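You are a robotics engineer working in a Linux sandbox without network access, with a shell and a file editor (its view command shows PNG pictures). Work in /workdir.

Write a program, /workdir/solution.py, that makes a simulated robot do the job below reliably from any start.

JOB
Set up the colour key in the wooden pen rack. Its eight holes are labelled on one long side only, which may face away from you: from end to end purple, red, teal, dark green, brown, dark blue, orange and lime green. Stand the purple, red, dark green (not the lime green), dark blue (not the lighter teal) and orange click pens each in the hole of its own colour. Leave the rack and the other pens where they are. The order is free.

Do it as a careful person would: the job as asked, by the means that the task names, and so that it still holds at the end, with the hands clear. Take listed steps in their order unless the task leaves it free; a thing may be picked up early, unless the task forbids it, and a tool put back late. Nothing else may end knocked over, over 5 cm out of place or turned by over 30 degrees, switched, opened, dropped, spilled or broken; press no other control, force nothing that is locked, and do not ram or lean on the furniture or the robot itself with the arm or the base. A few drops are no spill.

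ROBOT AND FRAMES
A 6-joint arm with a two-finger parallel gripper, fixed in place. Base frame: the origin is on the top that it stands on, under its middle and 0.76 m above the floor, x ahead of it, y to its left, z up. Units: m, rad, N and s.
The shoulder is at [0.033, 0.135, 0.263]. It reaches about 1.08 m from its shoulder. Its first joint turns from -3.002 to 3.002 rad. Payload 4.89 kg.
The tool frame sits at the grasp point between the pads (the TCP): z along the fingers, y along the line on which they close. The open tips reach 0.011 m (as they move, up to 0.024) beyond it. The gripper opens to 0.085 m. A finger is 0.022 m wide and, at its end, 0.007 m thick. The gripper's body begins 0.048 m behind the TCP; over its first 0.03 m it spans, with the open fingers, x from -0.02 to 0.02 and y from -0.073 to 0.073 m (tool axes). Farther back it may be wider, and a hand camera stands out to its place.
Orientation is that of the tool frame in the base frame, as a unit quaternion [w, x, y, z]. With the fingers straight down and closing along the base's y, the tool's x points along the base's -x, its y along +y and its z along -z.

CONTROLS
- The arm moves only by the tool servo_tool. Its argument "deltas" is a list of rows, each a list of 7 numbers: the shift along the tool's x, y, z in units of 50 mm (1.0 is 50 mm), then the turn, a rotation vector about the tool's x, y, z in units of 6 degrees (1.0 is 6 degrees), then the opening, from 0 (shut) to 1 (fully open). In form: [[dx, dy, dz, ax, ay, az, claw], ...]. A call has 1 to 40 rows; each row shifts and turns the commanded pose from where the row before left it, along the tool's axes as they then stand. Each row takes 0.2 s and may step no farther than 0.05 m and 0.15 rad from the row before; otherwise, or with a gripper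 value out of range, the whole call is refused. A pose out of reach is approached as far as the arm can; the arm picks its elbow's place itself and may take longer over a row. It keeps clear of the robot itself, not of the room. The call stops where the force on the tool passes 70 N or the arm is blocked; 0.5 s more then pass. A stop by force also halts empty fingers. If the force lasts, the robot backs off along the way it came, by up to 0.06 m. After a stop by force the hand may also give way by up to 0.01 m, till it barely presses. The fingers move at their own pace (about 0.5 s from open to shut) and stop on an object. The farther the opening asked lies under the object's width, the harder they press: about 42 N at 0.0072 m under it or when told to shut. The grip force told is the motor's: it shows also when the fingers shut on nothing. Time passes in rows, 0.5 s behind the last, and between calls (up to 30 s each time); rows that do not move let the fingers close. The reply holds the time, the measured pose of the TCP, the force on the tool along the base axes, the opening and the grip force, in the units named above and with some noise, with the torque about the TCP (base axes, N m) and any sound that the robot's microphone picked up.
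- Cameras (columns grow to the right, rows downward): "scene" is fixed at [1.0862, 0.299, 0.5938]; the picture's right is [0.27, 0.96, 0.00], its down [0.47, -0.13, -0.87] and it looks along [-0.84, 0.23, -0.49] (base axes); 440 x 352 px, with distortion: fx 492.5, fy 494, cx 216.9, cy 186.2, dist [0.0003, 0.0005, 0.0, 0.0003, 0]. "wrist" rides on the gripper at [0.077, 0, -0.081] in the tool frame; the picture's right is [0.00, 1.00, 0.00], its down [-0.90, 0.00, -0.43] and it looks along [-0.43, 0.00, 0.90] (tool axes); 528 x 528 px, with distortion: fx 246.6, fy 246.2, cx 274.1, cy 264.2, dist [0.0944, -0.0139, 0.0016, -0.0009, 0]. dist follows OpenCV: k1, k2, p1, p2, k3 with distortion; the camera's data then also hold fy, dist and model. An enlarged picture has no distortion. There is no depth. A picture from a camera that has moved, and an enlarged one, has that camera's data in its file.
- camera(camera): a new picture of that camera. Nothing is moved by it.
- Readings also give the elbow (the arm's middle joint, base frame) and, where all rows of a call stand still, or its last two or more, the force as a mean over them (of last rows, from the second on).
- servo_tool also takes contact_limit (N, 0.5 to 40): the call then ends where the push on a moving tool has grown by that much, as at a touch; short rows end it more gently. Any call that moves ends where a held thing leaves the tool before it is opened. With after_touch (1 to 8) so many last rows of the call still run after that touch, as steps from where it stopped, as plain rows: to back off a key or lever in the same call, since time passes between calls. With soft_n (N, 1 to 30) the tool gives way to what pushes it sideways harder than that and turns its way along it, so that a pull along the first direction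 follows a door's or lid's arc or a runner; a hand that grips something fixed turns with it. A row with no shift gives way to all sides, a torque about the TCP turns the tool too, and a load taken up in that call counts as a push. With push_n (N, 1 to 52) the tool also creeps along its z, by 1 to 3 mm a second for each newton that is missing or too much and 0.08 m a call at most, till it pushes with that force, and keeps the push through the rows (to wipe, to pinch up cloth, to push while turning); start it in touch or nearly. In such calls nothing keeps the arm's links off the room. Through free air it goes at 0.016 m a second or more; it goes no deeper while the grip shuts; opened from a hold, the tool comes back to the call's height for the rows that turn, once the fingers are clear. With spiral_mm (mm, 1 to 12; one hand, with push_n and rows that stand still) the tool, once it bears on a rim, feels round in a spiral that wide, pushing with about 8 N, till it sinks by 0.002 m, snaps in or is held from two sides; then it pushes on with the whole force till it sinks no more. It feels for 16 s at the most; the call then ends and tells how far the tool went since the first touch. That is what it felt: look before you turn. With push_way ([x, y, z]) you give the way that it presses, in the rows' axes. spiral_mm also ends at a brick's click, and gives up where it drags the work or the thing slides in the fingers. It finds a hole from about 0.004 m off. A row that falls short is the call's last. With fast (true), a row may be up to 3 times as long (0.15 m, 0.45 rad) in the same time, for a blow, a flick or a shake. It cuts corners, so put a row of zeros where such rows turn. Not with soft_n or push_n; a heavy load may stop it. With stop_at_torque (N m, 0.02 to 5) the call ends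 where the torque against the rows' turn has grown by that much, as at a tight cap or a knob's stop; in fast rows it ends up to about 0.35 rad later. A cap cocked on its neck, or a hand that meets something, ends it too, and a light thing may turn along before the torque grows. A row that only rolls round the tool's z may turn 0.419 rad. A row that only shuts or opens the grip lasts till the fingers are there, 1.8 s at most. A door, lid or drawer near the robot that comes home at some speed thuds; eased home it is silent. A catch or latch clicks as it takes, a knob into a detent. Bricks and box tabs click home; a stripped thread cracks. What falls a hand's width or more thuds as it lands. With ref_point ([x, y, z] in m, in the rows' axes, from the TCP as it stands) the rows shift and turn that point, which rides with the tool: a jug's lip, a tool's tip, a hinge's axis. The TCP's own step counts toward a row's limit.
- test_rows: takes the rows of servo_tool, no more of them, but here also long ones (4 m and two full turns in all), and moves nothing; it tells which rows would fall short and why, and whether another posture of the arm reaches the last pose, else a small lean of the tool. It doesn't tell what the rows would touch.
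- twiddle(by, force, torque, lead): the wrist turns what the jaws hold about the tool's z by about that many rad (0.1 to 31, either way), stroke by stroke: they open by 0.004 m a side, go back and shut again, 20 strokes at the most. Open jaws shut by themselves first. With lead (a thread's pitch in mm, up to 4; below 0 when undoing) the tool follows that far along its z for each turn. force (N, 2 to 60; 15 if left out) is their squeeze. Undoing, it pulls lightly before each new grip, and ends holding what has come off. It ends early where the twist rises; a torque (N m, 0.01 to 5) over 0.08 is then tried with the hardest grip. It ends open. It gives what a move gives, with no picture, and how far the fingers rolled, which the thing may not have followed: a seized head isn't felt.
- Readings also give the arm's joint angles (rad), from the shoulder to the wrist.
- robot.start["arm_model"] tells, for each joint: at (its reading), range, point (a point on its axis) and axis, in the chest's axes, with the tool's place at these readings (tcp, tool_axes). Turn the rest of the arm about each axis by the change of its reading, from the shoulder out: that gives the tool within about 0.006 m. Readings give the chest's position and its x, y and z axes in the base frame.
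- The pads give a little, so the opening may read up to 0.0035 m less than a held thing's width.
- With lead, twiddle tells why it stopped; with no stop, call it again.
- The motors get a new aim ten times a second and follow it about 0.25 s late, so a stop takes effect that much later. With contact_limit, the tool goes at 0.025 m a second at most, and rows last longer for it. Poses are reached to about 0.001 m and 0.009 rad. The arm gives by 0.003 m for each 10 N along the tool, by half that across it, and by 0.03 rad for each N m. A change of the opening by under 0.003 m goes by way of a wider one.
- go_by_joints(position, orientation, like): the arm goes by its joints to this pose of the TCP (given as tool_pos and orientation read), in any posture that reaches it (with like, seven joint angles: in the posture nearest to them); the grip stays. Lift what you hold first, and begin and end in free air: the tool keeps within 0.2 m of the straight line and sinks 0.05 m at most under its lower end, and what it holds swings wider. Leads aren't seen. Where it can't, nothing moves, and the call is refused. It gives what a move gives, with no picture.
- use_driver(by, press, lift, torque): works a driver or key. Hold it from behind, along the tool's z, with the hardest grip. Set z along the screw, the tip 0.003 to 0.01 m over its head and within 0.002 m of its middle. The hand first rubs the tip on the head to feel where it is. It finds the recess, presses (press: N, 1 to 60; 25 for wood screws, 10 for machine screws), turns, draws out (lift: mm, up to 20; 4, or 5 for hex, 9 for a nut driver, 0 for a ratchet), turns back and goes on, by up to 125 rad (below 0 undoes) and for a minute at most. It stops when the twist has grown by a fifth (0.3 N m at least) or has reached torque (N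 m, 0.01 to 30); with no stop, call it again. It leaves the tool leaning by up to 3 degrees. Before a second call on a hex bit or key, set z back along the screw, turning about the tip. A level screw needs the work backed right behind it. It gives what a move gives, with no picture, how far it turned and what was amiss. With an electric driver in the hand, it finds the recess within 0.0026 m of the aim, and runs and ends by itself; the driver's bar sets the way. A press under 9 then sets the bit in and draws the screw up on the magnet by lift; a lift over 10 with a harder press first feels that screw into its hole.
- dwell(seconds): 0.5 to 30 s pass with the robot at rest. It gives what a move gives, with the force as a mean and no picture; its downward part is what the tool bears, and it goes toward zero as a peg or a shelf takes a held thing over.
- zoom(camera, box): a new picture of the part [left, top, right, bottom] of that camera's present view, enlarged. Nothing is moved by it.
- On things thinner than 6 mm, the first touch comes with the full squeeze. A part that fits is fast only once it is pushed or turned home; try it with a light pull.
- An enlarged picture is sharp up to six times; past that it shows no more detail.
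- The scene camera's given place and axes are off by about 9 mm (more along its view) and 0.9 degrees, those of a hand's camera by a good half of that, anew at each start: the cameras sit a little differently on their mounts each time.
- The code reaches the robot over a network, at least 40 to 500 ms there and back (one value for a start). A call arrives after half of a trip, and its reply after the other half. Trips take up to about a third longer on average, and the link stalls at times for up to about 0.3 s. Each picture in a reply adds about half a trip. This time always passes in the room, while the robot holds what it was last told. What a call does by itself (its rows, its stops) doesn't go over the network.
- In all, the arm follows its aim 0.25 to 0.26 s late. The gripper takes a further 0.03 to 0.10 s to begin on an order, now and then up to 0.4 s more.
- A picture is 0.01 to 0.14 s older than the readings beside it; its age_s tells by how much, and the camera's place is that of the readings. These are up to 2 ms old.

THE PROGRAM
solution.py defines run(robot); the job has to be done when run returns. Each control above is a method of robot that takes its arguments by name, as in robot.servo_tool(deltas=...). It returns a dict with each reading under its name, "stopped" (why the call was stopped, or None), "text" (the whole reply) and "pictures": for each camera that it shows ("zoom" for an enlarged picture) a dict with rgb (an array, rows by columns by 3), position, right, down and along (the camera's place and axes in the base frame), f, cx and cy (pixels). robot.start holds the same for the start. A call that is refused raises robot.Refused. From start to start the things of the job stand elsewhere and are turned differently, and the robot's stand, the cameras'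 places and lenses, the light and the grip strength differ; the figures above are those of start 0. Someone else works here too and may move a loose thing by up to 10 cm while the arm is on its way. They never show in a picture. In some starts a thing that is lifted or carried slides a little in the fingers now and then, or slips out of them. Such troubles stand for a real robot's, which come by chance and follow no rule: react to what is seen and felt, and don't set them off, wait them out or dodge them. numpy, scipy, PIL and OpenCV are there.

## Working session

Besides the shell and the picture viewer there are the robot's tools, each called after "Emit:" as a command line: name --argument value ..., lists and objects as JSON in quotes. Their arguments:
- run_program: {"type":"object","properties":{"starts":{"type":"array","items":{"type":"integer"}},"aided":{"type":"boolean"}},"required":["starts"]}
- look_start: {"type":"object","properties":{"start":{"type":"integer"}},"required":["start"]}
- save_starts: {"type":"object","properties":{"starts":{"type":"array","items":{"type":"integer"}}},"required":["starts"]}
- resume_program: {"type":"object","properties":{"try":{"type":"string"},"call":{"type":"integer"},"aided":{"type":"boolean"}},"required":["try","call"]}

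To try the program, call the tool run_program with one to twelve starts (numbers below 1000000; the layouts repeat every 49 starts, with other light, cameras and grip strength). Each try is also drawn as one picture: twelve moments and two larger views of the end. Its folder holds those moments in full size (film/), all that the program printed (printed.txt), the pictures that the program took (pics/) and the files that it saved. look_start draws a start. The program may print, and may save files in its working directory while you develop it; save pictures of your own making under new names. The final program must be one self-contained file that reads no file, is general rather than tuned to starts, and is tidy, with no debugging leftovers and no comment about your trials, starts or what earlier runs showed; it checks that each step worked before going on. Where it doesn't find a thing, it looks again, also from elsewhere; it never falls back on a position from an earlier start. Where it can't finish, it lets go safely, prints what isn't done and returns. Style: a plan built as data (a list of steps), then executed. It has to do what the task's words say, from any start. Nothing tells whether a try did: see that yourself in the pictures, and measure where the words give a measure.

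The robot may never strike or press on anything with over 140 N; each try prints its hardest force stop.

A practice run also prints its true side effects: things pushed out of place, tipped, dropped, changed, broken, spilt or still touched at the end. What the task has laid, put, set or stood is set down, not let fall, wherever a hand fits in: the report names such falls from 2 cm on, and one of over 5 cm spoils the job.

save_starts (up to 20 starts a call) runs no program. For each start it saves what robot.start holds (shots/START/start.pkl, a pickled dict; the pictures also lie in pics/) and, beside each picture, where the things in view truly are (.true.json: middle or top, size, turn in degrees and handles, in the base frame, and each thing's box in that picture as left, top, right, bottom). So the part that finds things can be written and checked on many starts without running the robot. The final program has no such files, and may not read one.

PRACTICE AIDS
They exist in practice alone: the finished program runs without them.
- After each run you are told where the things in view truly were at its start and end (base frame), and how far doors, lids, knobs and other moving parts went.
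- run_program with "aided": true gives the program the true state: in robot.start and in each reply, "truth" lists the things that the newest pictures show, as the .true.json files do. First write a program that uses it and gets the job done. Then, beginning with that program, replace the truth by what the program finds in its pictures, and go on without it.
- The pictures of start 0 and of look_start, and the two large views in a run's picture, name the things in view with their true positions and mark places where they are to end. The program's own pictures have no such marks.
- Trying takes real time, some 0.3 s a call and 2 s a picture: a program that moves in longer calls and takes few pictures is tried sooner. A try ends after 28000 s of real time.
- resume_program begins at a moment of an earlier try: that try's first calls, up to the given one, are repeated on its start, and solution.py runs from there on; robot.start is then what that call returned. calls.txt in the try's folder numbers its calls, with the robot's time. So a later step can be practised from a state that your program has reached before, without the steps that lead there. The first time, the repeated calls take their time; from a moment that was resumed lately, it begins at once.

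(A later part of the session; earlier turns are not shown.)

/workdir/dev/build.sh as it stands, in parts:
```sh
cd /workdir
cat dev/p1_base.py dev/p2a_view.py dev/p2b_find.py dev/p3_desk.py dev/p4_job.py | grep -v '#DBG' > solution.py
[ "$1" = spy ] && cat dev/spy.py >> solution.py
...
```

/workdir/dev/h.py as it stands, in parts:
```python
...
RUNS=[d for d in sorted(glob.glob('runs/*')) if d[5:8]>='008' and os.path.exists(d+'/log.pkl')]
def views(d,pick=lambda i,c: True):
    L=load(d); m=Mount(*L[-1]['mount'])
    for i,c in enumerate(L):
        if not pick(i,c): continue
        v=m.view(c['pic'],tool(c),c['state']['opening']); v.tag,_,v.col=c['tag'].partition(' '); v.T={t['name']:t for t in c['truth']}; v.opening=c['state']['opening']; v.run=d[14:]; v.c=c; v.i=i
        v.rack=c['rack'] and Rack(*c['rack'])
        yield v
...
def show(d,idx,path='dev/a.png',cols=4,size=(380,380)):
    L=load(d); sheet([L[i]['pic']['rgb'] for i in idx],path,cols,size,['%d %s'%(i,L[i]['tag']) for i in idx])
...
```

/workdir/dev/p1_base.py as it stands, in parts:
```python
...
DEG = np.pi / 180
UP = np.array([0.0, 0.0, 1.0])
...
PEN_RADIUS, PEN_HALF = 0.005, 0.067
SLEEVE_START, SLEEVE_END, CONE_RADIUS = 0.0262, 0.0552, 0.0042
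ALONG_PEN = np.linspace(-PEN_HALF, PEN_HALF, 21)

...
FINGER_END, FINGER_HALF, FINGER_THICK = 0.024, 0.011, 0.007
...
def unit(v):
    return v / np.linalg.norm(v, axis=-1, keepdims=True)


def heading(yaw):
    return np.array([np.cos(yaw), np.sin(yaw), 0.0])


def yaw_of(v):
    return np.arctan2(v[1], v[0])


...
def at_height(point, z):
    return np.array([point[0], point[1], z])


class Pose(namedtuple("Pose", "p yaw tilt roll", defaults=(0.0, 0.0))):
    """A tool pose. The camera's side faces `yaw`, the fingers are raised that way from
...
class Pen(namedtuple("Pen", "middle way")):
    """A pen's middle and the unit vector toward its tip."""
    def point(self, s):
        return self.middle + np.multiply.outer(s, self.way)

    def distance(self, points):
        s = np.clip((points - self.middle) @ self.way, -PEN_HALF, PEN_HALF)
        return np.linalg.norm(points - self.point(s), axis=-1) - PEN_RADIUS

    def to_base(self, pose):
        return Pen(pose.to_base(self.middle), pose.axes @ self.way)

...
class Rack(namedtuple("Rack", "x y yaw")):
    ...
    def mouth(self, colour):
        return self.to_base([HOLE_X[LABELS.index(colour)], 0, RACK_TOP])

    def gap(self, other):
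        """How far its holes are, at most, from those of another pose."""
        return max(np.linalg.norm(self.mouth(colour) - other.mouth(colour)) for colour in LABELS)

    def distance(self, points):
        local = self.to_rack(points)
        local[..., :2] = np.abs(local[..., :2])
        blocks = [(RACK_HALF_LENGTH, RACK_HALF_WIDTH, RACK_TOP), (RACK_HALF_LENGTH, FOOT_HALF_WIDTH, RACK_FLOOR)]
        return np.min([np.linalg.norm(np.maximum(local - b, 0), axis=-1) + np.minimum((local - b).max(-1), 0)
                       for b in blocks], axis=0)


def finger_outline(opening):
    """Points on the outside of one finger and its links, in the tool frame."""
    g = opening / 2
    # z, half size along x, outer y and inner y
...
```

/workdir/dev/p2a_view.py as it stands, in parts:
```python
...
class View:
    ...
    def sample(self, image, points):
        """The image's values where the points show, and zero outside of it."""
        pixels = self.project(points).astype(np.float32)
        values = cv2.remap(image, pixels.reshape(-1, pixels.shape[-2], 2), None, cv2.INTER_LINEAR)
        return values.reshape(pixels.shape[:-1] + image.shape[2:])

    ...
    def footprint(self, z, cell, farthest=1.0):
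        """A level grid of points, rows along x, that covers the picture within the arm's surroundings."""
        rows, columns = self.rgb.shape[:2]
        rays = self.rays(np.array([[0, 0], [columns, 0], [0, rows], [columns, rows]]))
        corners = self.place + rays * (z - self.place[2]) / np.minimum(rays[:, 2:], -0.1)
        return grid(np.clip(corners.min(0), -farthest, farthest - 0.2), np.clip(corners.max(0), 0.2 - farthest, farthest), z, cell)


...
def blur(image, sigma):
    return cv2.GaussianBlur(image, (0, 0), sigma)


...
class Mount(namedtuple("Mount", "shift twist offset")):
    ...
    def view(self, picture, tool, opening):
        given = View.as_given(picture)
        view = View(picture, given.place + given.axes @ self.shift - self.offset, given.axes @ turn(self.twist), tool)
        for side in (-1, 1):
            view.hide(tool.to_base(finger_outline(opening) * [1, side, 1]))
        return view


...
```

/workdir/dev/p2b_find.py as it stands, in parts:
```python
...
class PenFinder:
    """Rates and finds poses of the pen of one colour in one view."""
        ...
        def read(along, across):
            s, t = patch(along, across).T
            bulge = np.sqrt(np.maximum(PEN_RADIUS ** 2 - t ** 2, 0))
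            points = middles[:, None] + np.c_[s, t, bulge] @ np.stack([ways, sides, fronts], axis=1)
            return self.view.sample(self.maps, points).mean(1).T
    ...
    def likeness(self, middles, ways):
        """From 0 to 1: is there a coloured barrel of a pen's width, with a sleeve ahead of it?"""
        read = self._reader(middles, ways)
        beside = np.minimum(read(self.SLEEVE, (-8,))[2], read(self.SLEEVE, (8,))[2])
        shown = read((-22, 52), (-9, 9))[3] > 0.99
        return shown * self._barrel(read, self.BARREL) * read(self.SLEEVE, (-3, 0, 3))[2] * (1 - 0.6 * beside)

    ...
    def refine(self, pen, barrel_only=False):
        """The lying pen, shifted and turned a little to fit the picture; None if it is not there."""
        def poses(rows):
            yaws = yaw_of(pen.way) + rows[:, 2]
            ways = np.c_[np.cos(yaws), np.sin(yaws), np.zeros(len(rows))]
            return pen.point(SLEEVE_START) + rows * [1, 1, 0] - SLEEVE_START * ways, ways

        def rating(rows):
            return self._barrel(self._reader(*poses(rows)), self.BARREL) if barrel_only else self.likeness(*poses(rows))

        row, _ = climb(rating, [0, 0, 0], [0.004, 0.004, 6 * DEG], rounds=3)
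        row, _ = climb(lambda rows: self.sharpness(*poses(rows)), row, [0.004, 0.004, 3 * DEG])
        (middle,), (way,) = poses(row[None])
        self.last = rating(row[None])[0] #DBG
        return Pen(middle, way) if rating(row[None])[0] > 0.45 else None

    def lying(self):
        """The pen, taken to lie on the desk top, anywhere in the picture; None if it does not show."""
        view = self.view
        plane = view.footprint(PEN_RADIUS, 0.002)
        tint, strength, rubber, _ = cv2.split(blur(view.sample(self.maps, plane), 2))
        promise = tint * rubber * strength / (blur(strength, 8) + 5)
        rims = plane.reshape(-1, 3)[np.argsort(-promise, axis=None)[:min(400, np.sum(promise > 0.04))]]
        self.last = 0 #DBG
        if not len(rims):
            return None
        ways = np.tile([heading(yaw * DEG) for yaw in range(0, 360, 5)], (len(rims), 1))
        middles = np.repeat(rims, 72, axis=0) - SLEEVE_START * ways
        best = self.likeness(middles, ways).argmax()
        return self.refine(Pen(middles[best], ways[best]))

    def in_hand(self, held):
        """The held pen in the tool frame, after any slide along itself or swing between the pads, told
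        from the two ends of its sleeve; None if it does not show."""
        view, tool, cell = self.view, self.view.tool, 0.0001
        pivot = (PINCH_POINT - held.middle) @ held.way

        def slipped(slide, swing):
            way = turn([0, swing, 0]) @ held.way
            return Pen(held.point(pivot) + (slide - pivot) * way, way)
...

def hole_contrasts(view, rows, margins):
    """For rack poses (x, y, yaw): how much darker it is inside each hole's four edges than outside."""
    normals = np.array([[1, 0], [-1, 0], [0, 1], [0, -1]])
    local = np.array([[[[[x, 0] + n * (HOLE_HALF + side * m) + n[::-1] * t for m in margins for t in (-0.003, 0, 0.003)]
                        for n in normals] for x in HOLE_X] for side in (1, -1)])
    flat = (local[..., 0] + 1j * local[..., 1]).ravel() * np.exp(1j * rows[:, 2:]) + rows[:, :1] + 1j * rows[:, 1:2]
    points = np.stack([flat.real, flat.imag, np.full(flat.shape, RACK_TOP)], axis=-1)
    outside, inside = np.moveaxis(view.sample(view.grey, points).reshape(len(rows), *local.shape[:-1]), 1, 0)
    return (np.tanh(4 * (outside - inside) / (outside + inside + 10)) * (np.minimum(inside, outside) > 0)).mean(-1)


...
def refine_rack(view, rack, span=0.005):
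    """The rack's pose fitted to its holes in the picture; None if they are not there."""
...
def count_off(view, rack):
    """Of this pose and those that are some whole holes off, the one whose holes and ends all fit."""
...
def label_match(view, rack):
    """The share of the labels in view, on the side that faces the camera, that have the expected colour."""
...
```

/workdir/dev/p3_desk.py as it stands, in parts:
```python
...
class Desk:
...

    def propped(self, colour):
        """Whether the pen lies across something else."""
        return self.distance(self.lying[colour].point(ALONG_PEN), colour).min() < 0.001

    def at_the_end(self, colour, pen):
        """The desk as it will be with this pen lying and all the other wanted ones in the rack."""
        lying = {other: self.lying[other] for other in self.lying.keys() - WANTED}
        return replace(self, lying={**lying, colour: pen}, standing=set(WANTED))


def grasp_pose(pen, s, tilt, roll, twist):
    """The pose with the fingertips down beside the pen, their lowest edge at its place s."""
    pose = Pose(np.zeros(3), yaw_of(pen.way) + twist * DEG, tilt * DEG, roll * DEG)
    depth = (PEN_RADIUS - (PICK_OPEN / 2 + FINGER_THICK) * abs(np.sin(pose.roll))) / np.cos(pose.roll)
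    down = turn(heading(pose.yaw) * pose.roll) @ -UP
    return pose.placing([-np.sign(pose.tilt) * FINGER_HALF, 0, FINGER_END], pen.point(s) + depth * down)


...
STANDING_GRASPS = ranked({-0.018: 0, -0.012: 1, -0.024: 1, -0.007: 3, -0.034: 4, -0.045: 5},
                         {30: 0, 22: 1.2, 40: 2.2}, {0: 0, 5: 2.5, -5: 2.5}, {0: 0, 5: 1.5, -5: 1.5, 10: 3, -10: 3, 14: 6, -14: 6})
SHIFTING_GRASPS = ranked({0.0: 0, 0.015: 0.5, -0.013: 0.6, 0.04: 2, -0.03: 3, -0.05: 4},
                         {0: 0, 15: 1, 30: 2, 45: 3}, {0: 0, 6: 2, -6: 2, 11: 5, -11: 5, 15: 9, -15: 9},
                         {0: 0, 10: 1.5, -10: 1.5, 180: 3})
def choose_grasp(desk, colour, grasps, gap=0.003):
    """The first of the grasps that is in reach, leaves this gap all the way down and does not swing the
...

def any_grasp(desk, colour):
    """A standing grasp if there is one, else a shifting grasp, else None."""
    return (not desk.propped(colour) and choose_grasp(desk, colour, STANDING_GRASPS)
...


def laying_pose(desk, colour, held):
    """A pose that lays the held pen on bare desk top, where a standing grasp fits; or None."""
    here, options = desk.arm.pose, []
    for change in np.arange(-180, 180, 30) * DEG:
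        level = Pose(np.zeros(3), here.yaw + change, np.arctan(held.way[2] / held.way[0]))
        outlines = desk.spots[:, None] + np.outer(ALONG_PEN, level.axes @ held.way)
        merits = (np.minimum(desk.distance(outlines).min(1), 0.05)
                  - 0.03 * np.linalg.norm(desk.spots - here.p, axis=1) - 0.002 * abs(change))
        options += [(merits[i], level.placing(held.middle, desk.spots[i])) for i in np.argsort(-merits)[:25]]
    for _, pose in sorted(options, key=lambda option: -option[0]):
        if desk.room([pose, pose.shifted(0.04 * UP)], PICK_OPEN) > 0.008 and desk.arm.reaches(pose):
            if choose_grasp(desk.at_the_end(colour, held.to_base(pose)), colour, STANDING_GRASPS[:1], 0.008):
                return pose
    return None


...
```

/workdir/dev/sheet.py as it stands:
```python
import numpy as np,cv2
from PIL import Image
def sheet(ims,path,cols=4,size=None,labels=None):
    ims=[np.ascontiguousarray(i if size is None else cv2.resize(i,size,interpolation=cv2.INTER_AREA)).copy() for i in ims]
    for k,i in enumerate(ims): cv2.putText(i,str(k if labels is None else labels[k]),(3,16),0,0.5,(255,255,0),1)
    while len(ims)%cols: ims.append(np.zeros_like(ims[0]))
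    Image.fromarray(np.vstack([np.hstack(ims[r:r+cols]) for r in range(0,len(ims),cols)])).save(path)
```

View /workdir/dev/a.png

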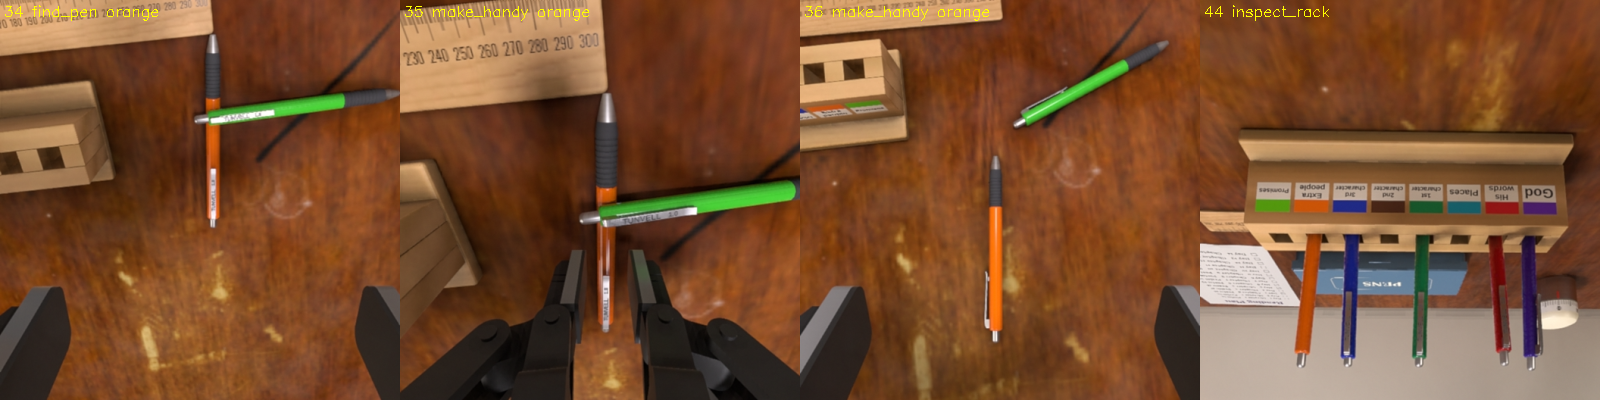

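```bash
cd /workdir; python3 - <<'EOF'
s=open('dev/p1_base.py').read()
s=s.replace("ALONG_PEN = np.linspace(-PEN_HALF, PEN_HALF, 21)","ALONG_PEN = np.linspace(-0.072, PEN_HALF, 36)")
s=s.replace("self.way, -PEN_HALF, PEN_HALF)","self.way, ALONG_PEN[0], ALONG_PEN[-1])")
s=s.replace('''    def to_base(self, pose):
        return Pen(''','''    def gap(self, other):
        """How far its parts are, at most, from those of another pose."""
        return np.linalg.norm(self.point(ALONG_PEN) - other.point(ALONG_PEN), axis=1).max()

    def flat(self):
        return Pen(at_height(self.middle, PEN_RADIUS), heading(yaw_of(self.way)))

    def height_over(self, other):
        """How much higher it is than another pen where the two cross; None if they do not."""
        gaps = other.flat().distance(self.flat().point(ALONG_PEN))
        crossing = self.point(ALONG_PEN[gaps.argmin()])
        return (crossing - other.point((crossing - other.middle) @ other.way))[2] if gaps.min() < 0.004 else None

    def to_base(self, pose):
        return Pen(''')
open('dev/p1_base.py','w').write(s)

s=open('dev/p2b_find.py').read()
s=s.replace('''            ways = np.c_[np.cos(yaws), np.sin(yaws), np.zeros(len(rows))]
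''','''            ways = unit(np.c_[np.cos(yaws), np.sin(yaws), np.full(len(rows), np.tan(np.arcsin(pen.way[2])))])
''')
s=s.replace("rating(row[None])[0] > 0.45","rating(row[None])[0] > 0.4")
a=s.index('    def lying('); b=s.index('    def in_hand(')
s=s[:a]+'''    def lying(self):
        """The pen, taken to lie on the desk top, anywhere in the picture; None if it does not show."""
        plane = self.view.footprint(PEN_RADIUS, 0.002)
        tint, strength, rubber, _ = cv2.split(blur(self.view.sample(self.maps, plane), 2))
        around = blur(strength, 8)
        ways, middles = np.array([heading(yaw * DEG) for yaw in range(0, 360, 5)]), []
        for s, promise in ((SLEEVE_START, tint * rubber * strength / (around + 5)), (0.0, strength - 1.3 * around)):
            middles += [point - s * ways for point in plane.reshape(-1, 3)[np.argsort(-promise, axis=None)[:300]]]
        ways, middles = np.tile(ways, (len(middles), 1)), np.vstack(middles)
        scores = np.concatenate([self.likeness(*part) for part in zip(np.split(middles, 4), np.split(ways, 4))])
        self.last = scores.max() #DBG
        return self.refine(Pen(middles[scores.argmax()], ways[scores.argmax()])) if scores.max() > 0.25 else None

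'''+s[b:]
s=s.replace('''def hole_contrasts(''','''def triangulate(sightings):
    """A pen's pose in space from pairs of a camera's place and the pose that it seemed to lie at."""
    places = np.array([place for place, _ in sightings])
    rays = unit(np.array([pen.point(SLEEVE_START) - place for place, pen in sightings]))
    across = unit(np.cross(rays, [pen.way for _, pen in sightings]))
    normals = np.vstack([across, 0.1 * np.cross(across, rays), 0.02 * UP])
    through = np.vstack([places, places, PEN_RADIUS * UP])
    rim = np.linalg.lstsq(normals, (normals * through).sum(1), rcond=None)[0]
    way = np.linalg.svd(np.vstack([across, 0.02 * UP]))[2][-1]
    way = way * np.sign(way @ sightings[0][1].way)
    pen = Pen(rim - SLEEVE_START * way, way)
    return pen if pen.point(ALONG_PEN)[:, 2].max() > PEN_RADIUS + 0.003 else pen.flat()


def hole_contrasts(''')
open('dev/p2b_find.py','w').write(s)

s=open('dev/p3_desk.py').read()
a=s.index('    def propped('); b=s.index('    def at_the_end(')
s=s[:a]+'''    def tangled(self, colour):
        """Whether the pen, seen from above, overlaps something else."""
        return self.distance(self.lying[colour].flat().point(ALONG_PEN), colour).min() < 0.003

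    def crossing(self, colour):
        """The pens that cross this one, each with its height over it."""
        heights = {other: pen.height_over(self.lying[colour]) for other, pen in self.lying.items() if other != colour}
        return {other: height for other, height in heights.items() if height is not None}

'''+s[b:]
s=s.replace("twist * DEG, tilt * DEG, roll * DEG)","twist * DEG, tilt * DEG + rise, roll * DEG)")
s=s.replace('''    pose = Pose(np.zeros(3), yaw_of(pen.way) + twist''','''    rise = np.arcsin(pen.way[2]) * np.cos(twist * DEG)
    pose = Pose(np.zeros(3), yaw_of(pen.way) + twist''')
s=s.replace("[-np.sign(pose.tilt) * FINGER_HALF","[-np.sign(tilt) * FINGER_HALF")
a=s.index('def any_grasp('); b=s.index('def laying_pose(')
s=s[:a]+'''def any_grasp(desk, colour, preferred=STANDING_GRASPS):
    """One of the preferred grasps if any fits, else a shifting grasp, else None."""
    return (choose_grasp(desk, colour, preferred) or choose_grasp(desk, colour, SHIFTING_GRASPS, 0.002)
            or choose_grasp(desk, colour, SHIFTING_GRASPS, -0.001))


'''+s[b:]
s=s.replace("-0.03: 3, -0.05: 4},","-0.03: 3, -0.05: 4, -0.062: 7},")
open('dev/p3_desk.py','w').write(s)
EOF
cat > dev/t8.py <<'EOF'
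exec(open('dev/h.py').read())
from multiprocessing import Pool
def one(d):
    S=[];G=[];out=[];h0={}
    for v in views(d,lambda i,c:c['tag'].startswith(('carry','insert'))):
        held=h0.setdefault(v.col,Pen(*v.c['held']))
        F=PenFinder(v,v.col); p=F.in_hand(held)
        if p is None: out.append('none %d'%v.i); continue
        S.append([F.fine[0]*1000,F.fine[1]/DEG,F.last])
        if abs(S[-1][1])>1.8: out.append('%d %s sw %.1f'%(v.i,v.col,S[-1][1]))
        if len(sys.argv)>1:
            r=refine_rack(v,v.rack); g=count_off(v,r).gap(v.rack) if r else np.inf; lm=label_match(v,v.rack)
            e=np.linalg.norm(r.mouth(v.col)-v.rack.mouth(v.col)) if r else 0; G.append(e*1000)
            if g>0.003 or lm<0.8: out.append('%d %s gap %.1f/%.1f lm %.2f'%(v.i,v.tag[:3],g*1000,e*1000,lm))
    if S: print(d[5:],np.mean(S,0)[:2],np.std(S,0)[:2],np.min(S,0)[2].round(2),np.round(max(G or [0]),1),*out,sep=' | ')
cv2.setNumThreads(1)
with Pool(2) as P: P.map(one,RUNS,1)
EOF
OMP_NUM_THREADS=1 python3 dev/t8.py r
```

```text
009_start1 | [0.18 1.13] | [0.5  0.27] | 0.95 | 1.4
009_start3 | [0.26 0.83] | [0.48 0.29] | 0.94 | 1.7
009_start4 | [-0.26  1.04] | [0.23 0.19] | 0.94 | 1.8
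009_start9 | [-0.19  1.18] | [0.25 0.26] | 0.95 | 2.4
011_start10 | [0.05 1.05] | [0.73 0.21] | 0.95 | 2.4 | 36 car gap 3.5/2.4 lm 1.00
011_start20 | [-0.21  0.43] | [0.31 0.35] | 0.94 | 1.3 | 31 car gap 1.9/1.2 lm 0.75 | 32 ins gap 1.3/1.3 lm 0.75
011_start4 | [0.04 0.44] | [0.22 0.64] | 0.94 | 1.7
011_start8 | [-0.47  0.85] | [0.3  0.25] | 0.96 | 1.4 | 29 car gap 1.0/0.8 lm 0.75 | 30 ins gap 0.4/0.4 lm 0.75
008_start11 | [-0.1  0.6] | [0.41 0.4 ] | 0.72 | 2.2 | 12 car gap 0.9/0.6 lm 0.67
009_start10 | [-0.12  1.1 ] | [0.32 0.26] | 0.95 | 2.3
009_start5 | [0.14 0.21] | [0.17 0.15] | 0.95 | 1.9
009_start8 | [-0.3   0.81] | [0.29 0.2 ] | 0.93 | 2.1 | 29 car gap 0.9/0.5 lm 0.75 | 30 ins gap 1.0/0.0 lm 0.75
011_start0 | [-0.07  0.67] | [0.33 0.43] | 0.84 | 1.6
011_start14 | [0.21 0.91] | [0.4  0.77] | 0.85 | 1.6 | 12 car gap 1.3/1.2 lm 0.67 | 24 red sw 2.0 | 25 red sw 2.0 | 26 red sw 2.0
011_start29 | [-0.36  1.16] | [0.32 0.18] | 0.94 | 1.5
011_start5 | [0.19 0.51] | [0.8  1.16] | 0.95 | 1.9 | 11 dark blue sw -2.9
```

```bash
cd /workdir; ls; ls dev; wc -l dev/*.py; cat dev/build.sh; cat dev/p1_base.py
```

```text
dev
pics
runs
shots
solution.py
start0
a.png
aided.py
b.png
build.sh
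cal_006_start1.pkl
cal_006_start5.pkl
cal_007_start11.pkl
cal_007_start2.pkl
cal_007_start6.pkl
cal_007_start7.pkl
h.py
inhand.pkl
lib0.py
m0.png
m1.png
mont.py
p1_base.py
p2a_view.py
p2b_find.py
p3_desk.py
p4_job.py
relief.pkl
sheet.py
sim.py
sim.txt
spy.py
t1.py
t10.py
t2.py
t3.py
t4.py
t5.py
t6.py
t7.py
t8.py
t9.py
t_kin.py
   99 dev/aided.py
   23 dev/h.py
   17 dev/lib0.py
   15 dev/mont.py
  327 dev/p1_base.py
  115 dev/p2a_view.py
  274 dev/p2b_find.py
  124 dev/p3_desk.py
  335 dev/p4_job.py
    7 dev/sheet.py
   64 dev/sim.py
   43 dev/spy.py
   19 dev/t1.py
   16 dev/t10.py
   17 dev/t2.py
   10 dev/t3.py
   14 dev/t4.py
   23 dev/t5.py
   29 dev/t6.py
    9 dev/t7.py
   17 dev/t8.py
   26 dev/t9.py
   27 dev/t_kin.py
 1650 total
cd /workdir
cat dev/p1_base.py dev/p2a_view.py dev/p2b_find.py dev/p3_desk.py dev/p4_job.py | grep -v '#DBG' > solution.py
[ "$1" = spy ] && cat dev/spy.py >> solution.py
python3 -c "import solution" && wc -l solution.py
"""Stands five click pens, tip down, each in the rack hole that bears its colour."""
import functools
import itertools
from collections import Counter, namedtuple
from dataclasses import dataclass, field, replace

import cv2
import numpy as np
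from scipy import ndimage
from scipy.optimize import least_squares
from scipy.spatial import cKDTree
from scipy.spatial.transform import Rotation

DEG = np.pi / 180
UP = np.array([0.0, 0.0, 1.0])

LABELS = ["purple", "red", "teal", "dark green", "brown", "dark blue", "orange", "lime green"]
WANTED = ["purple", "red", "dark green", "dark blue", "orange"]
# Each colour's hue, and how far off a hue may be (degrees).
HUES = {"purple": (260, 17), "red": (355, 14), "teal": (195, 20), "dark green": (146, 28),
        "dark blue": (229, 14), "orange": (24, 16), "lime green": (98, 28)}

# The rack. Its x runs along the holes, from purple to lime green.
RACK_TOP, RACK_FLOOR = 0.058, 0.010
RACK_HALF_LENGTH, RACK_HALF_WIDTH, FOOT_HALF_WIDTH = 0.110, 0.019, 0.036
HOLE_HALF, LABEL_Z = 0.007, 0.044
HOLE_X = (np.arange(8) - 3.5) * 0.026

# A pen. Places on it count from its middle toward its tip.
PEN_RADIUS, PEN_HALF = 0.005, 0.067
SLEEVE_START, SLEEVE_END, CONE_RADIUS = 0.0262, 0.0552, 0.0042
ALONG_PEN = np.linspace(-0.072, PEN_HALF, 36)

# The hand.
FULL_OPEN, PICK_OPEN, RELEASE_OPEN = 0.085, 0.022, 0.021
FINGER_END, FINGER_HALF, FINGER_THICK = 0.024, 0.011, 0.007
PINCH_POINT = np.array([-0.007, 0.0, 0.021])
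LINK_RADIUS = 0.052
LOOK_Z = 0.20


class Trouble(Exception):
    """A step did not work."""


# ---------------------------------------------------------------- geometry

def unit(v):
    return v / np.linalg.norm(v, axis=-1, keepdims=True)


def heading(yaw):
    return np.array([np.cos(yaw), np.sin(yaw), 0.0])


def yaw_of(v):
    return np.arctan2(v[1], v[0])


def wrap(angle):
    return (angle + np.pi) % (2 * np.pi) - np.pi


def turn(vector):
    return cv2.Rodrigues(np.asarray(vector, float))[0]


def turn_vector(matrix):
    return Rotation.from_matrix(matrix).as_rotvec()


def at_height(point, z):
    return np.array([point[0], point[1], z])


class Pose(namedtuple("Pose", "p yaw tilt roll", defaults=(0.0, 0.0))):
    """A tool pose. The camera's side faces `yaw`, the fingers are raised that way from
    straight down by `tilt`, and the whole is rolled about that level line by `roll`."""

    @classmethod
    def from_axes(cls, p, axes):
        side = axes[:, 1]
        yaw = yaw_of(side) + np.pi / 2
        ahead = heading(yaw)
        return cls(p, yaw, np.arctan2(ahead @ axes[:, 2], ahead @ axes[:, 0]), -np.arcsin(side[2]))

    @property
    def axes(self):
        c, s = np.cos(self.tilt), np.sin(self.tilt)
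        tilted = np.array([[c, 0, s], [0, -1, 0], [s, 0, -c]])
        return turn(self.yaw * UP) @ turn([self.roll, 0, 0]) @ tilted

    def to_base(self, points):
        return self.p + np.asarray(points) @ self.axes.T

    def shifted(self, by):
        return self._replace(p=self.p + by)

    def raised_to(self, z):
        return self._replace(p=at_height(self.p, max(z, self.p[2])))

    def placing(self, tool_point, place):
        """The pose, turned as this one, that brings a point of the tool to a place."""
        return self._replace(p=place - self.axes @ tool_point)


def between(a, b, step=0.04, angle=0.12):
    """Evenly spaced poses from a (left out) to b."""
    change = np.subtract(b[1:], a[1:])
    swing = np.hypot(change[0], change[1]) + abs(change[2])
    count = int(np.ceil(max(np.linalg.norm(b.p - a.p) / step, swing / angle, 1)))
    return [Pose(a.p + t * (b.p - a.p), *(a[1:] + t * change)) for t in np.arange(1, count + 1) / count]


class Pen(namedtuple("Pen", "middle way")):
    """A pen's middle and the unit vector toward its tip."""

    def point(self, s):
        return self.middle + np.multiply.outer(s, self.way)

    def distance(self, points):
        s = np.clip((points - self.middle) @ self.way, ALONG_PEN[0], ALONG_PEN[-1])
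        return np.linalg.norm(points - self.point(s), axis=-1) - PEN_RADIUS

    def gap(self, other):
        """How far its parts are, at most, from those of another pose."""
        return np.linalg.norm(self.point(ALONG_PEN) - other.point(ALONG_PEN), axis=1).max()

    def flat(self):
        return Pen(at_height(self.middle, PEN_RADIUS), heading(yaw_of(self.way)))

    def height_over(self, other):
        """How much higher it is than another pen where the two cross; None if they do not."""
        gaps = other.flat().distance(self.flat().point(ALONG_PEN))
        crossing = self.point(ALONG_PEN[gaps.argmin()])
        return (crossing - other.point((crossing - other.middle) @ other.way))[2] if gaps.min() < 0.004 else None

    def to_base(self, pose):
        return Pen(pose.to_base(self.middle), pose.axes @ self.way)

    def to_tool(self, pose):
        return Pen((self.middle - pose.p) @ pose.axes, self.way @ pose.axes)


class Rack(namedtuple("Rack", "x y yaw")):
    def to_base(self, points):
        return np.asarray(points) @ turn(self.yaw * UP).T + [self.x, self.y, 0]

    def to_rack(self, points):
        return (np.asarray(points) - [self.x, self.y, 0]) @ turn(self.yaw * UP)

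    def reversed(self):
        return self._replace(yaw=wrap(self.yaw + np.pi))

    def mouth(self, colour):
        return self.to_base([HOLE_X[LABELS.index(colour)], 0, RACK_TOP])

    def gap(self, other):
        """How far its holes are, at most, from those of another pose."""
        return max(np.linalg.norm(self.mouth(colour) - other.mouth(colour)) for colour in LABELS)

    def distance(self, points):
        local = self.to_rack(points)
        local[..., :2] = np.abs(local[..., :2])
        blocks = [(RACK_HALF_LENGTH, RACK_HALF_WIDTH, RACK_TOP), (RACK_HALF_LENGTH, FOOT_HALF_WIDTH, RACK_FLOOR)]
        return np.min([np.linalg.norm(np.maximum(local - b, 0), axis=-1) + np.minimum((local - b).max(-1), 0)
                       for b in blocks], axis=0)


def finger_outline(opening):
    """Points on the outside of one finger and its links, in the tool frame."""
    g = opening / 2
    # z, half size along x, outer y and inner y
    levels = np.array([[-0.080, 0.020, 0.062 + g / 4, 0.008],
                       [-0.060, 0.019, 0.063 + g / 4, 0.008],
                       [-0.023, 0.015, g + 0.031, g],
                       [-0.013, 0.012, g + 0.013, g],
                       [FINGER_END, FINGER_HALF, g + FINGER_THICK, g]])
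    points = []
    for z in np.linspace(levels[0, 0], FINGER_END, 27):
        x, outer, inner = (np.interp(z, levels[:, 0], column) for column in levels.T[1:])
        points += [(i * x, outer, z) for i in (-1, -0.5, 0, 0.5, 1)]
        points += [(i * x, y, z) for i in (-1, 1) for y in np.arange(inner, outer - 0.004, 0.009)]
    return np.array(points)


@functools.lru_cache
def hand_outline(opening, camera):
    """Points on the outside of the fingers, the wrist and the hand camera, in the tool frame."""
    finger = finger_outline(opening)
    wrist = [(0.039 * np.cos(a), 0.044 * np.sin(a), z)
             for a in np.arange(0, 360, 15) * DEG for z in np.arange(-0.070, -0.25, -0.012)]
    housing = camera + 0.02 * np.array(list(itertools.product((-1, 0, 1), repeat=3)))
    return np.vstack([finger, finger * [1, -1, 1], wrist, housing])


# ---------------------------------------------------------------- the arm

Posture = namedtuple("Posture", "bearing lean bend roll fold pivots")


class Linkage:
    """The arm's links, with the elbow up and the wrist down as at the start."""

    # The upper arm leans back no farther than this, since no camera shows what is behind it.
    LEAN_BACK = -0.08

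    def __init__(self, start):
        model, chest_axes = start["arm_model"], np.array(start["chest axes"])
        *pivots, tcp = start["chest position"] + np.array([*model["point"], model["tcp"]]) @ chest_axes
        side, along = np.array(model["axis"])[[1, 6]] @ chest_axes
        self.base = pivots[0]
        self.upper_arm, self.forearm = np.linalg.norm(np.cross(np.diff(pivots[2:5], axis=0), side), axis=1)
        self.offset, self.inset = (pivots[5] - self.base) @ side, (pivots[5] - pivots[4]) @ side
        self.hand, self.knuckle = (tcp - pivots[5]) @ along, (tcp - pivots[5]) @ unit(np.cross(along, side))
        self.most_bend, self.most_roll = np.array(model["range"])[[3, 6], 1] - 5 * DEG

    def posture(self, pose):
        """The joints at a tool pose; `fold` is zero where the wrist's first and last axes line up."""
        x, y, z = pose.axes.T
        knuckle = pose.p - self.hand * z
        out = knuckle - self.base
        bearing = yaw_of(out) - np.arcsin(min(self.offset / np.hypot(*out[:2]), 1))
        ahead, side = heading(bearing), heading(bearing + np.pi / 2)
        across = np.cross(z, side)
        wrist = knuckle - self.knuckle * unit(across)
        r, h, a, b = (wrist - self.base) @ ahead, wrist[2] - self.base[2], self.upper_arm, self.forearm
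        bend = np.arccos(np.clip((r * r + h * h - a * a - b * b) / (2 * a * b), -1, 1))
        lean = np.arctan2(r, h) - np.arctan2(b * np.sin(bend), a + b * np.cos(bend))
        elbow = self.base + a * (np.sin(lean) * ahead + np.cos(lean) * UP)
        return Posture(bearing, lean, bend, np.arctan2(across @ y, -across @ x), np.linalg.norm(across),
                       np.array([elbow, wrist - self.inset * side, wrist, knuckle]))

    def allows(self, posture, margin):
        """Whether all joints but the last keep this far from their limits."""
        return (0.25 + 3 * margin < posture.bend < self.most_bend - 0.02 - 2 * margin
                and posture.lean > self.LEAN_BACK + margin and posture.fold > 0.25 + margin)

    def spine(self, pose):
        """The centres of balls of LINK_RADIUS that hold the lower forearm and the wrist."""
        pivots = self.posture(pose).pivots
        shares = [np.linspace(0.5, 1, 7), np.linspace(-0.25, 1, 6), np.linspace(-0.3, 1.3, 7)]
        return np.vstack([a + np.outer(share, b - a) for a, b, share in zip(pivots, pivots[1:], shares)])

    def wound(self, pose):
        """The pose with its yaw counted so that turning between two such yaws suits the last joint."""
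        posture = self.posture(pose)
        about = posture.bearing + np.pi - posture.roll
        return pose._replace(yaw=about + wrap(pose.yaw - about))

    def eased(self, pose):
        """A pose near by, with the fingers straight down, that is well within the joints' limits."""
        out = at_height(pose.p - self.base, 0)
        span = np.array([0.58, 0.95]) * (self.upper_arm + self.forearm)
        place = pose.p - out + unit(out) * np.clip(np.linalg.norm(out), *span)
        unrolled = self.posture(Pose(place, 0.0)).bearing + np.pi
        return Pose(place, np.clip(self.wound(pose).yaw, unrolled - self.most_roll + 0.1, unrolled + self.most_roll - 0.1))


class Arm:
    """Moves the tool and the fingers."""

    def __init__(self, robot):
        self.robot, self.linkage = robot, Linkage(robot.start)
        self._read(robot.start)
        self.asked_opening = min(self.opening, FULL_OPEN)
        self.camera = tuple((robot.start["pictures"]["wrist"]["position"] - self.pose.p) @ self.pose.axes)

    def _read(self, reply):
        w, x, y, z = reply["orientation"]
        axes = Rotation.from_quat([x, y, z, w]).as_matrix()
        self.pose = self.linkage.wound(Pose.from_axes(np.array(reply["tool_pos"]), axes))
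        self.opening, self.stopped = reply["opening"], reply.get("stopped")

    def reaches(self, pose):
        """Whether the pose is within easy reach."""
        posture = self.linkage.posture(pose)
        return self.linkage.allows(posture, 0.06) and abs(posture.roll) < self.linkage.most_roll - 0.025

    def route(self, *stops, step=0.04):
        """The path from here through the poses in straight lines; None if the arm cannot follow it."""
        path = [self.pose]
        for stop in stops:
            path += between(path[-1], self.linkage.wound(stop), step)
        allowed = [self.linkage.allows(self.linkage.posture(pose), 0.0) for pose in path]
        return path[1:] if allowed[-1] and allowed == sorted(allowed) else None

    def _send(self, path, rest=0, **options):
        """Runs the tool along a path, then rests for some rows. Tells whether it got through."""
        if path is None:
            raise Trouble("the way is out of the arm's reach")
        claw, limit = self.asked_opening / FULL_OPEN, self.linkage.most_roll - 0.005
        rolls = np.unwrap([self.linkage.posture(pose).roll for pose in [self.pose, *path]])[1:]
        place, axes, rows = self.pose.p, self.pose.axes, []
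        for pose, excess in zip(path, rolls - np.clip(rolls, -limit, limit)):
            aim = pose.axes @ turn([0, 0, -excess])
            rows.append([*((pose.p - place) @ axes / 0.05), *(turn_vector(axes.T @ aim) / (6 * DEG)), claw])
            place, axes = pose.p, aim
        rows = np.array(rows + [[0] * 6 + [claw]] * rest).tolist()
        for first in range(0, len(rows), 40):
            self._read(self.robot.servo_tool(deltas=rows[first:first + 40], **options))
            if self.stopped:
                return False
        return True

    def move(self, *stops, step=0.04):
        """Goes through the poses in straight lines and comes to rest."""
        if not self._send(self.route(*stops, step=step), rest=3):
            raise Trouble(self.stopped)

    def settle(self, goal, within=0.0008):
        """Goes to a pose close by, and corrects what the arm misses it by."""
        for _ in range(4):
            self.move(goal, step=0.015)
            if np.linalg.norm(self.pose.p - goal.p) < within:
                break

    def feel(self, goal, force=3.0):
        """Creeps toward a pose, and tells whether the tool touched something on the way."""
        touched = not self._send(self.route(goal, step=0.003), contact_limit=force)
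        if touched and "blocked" in self.stopped:
            raise Trouble(self.stopped)
        return touched

    def grip(self, opening):
        self.asked_opening = opening
        self._send([], rest=3)
```

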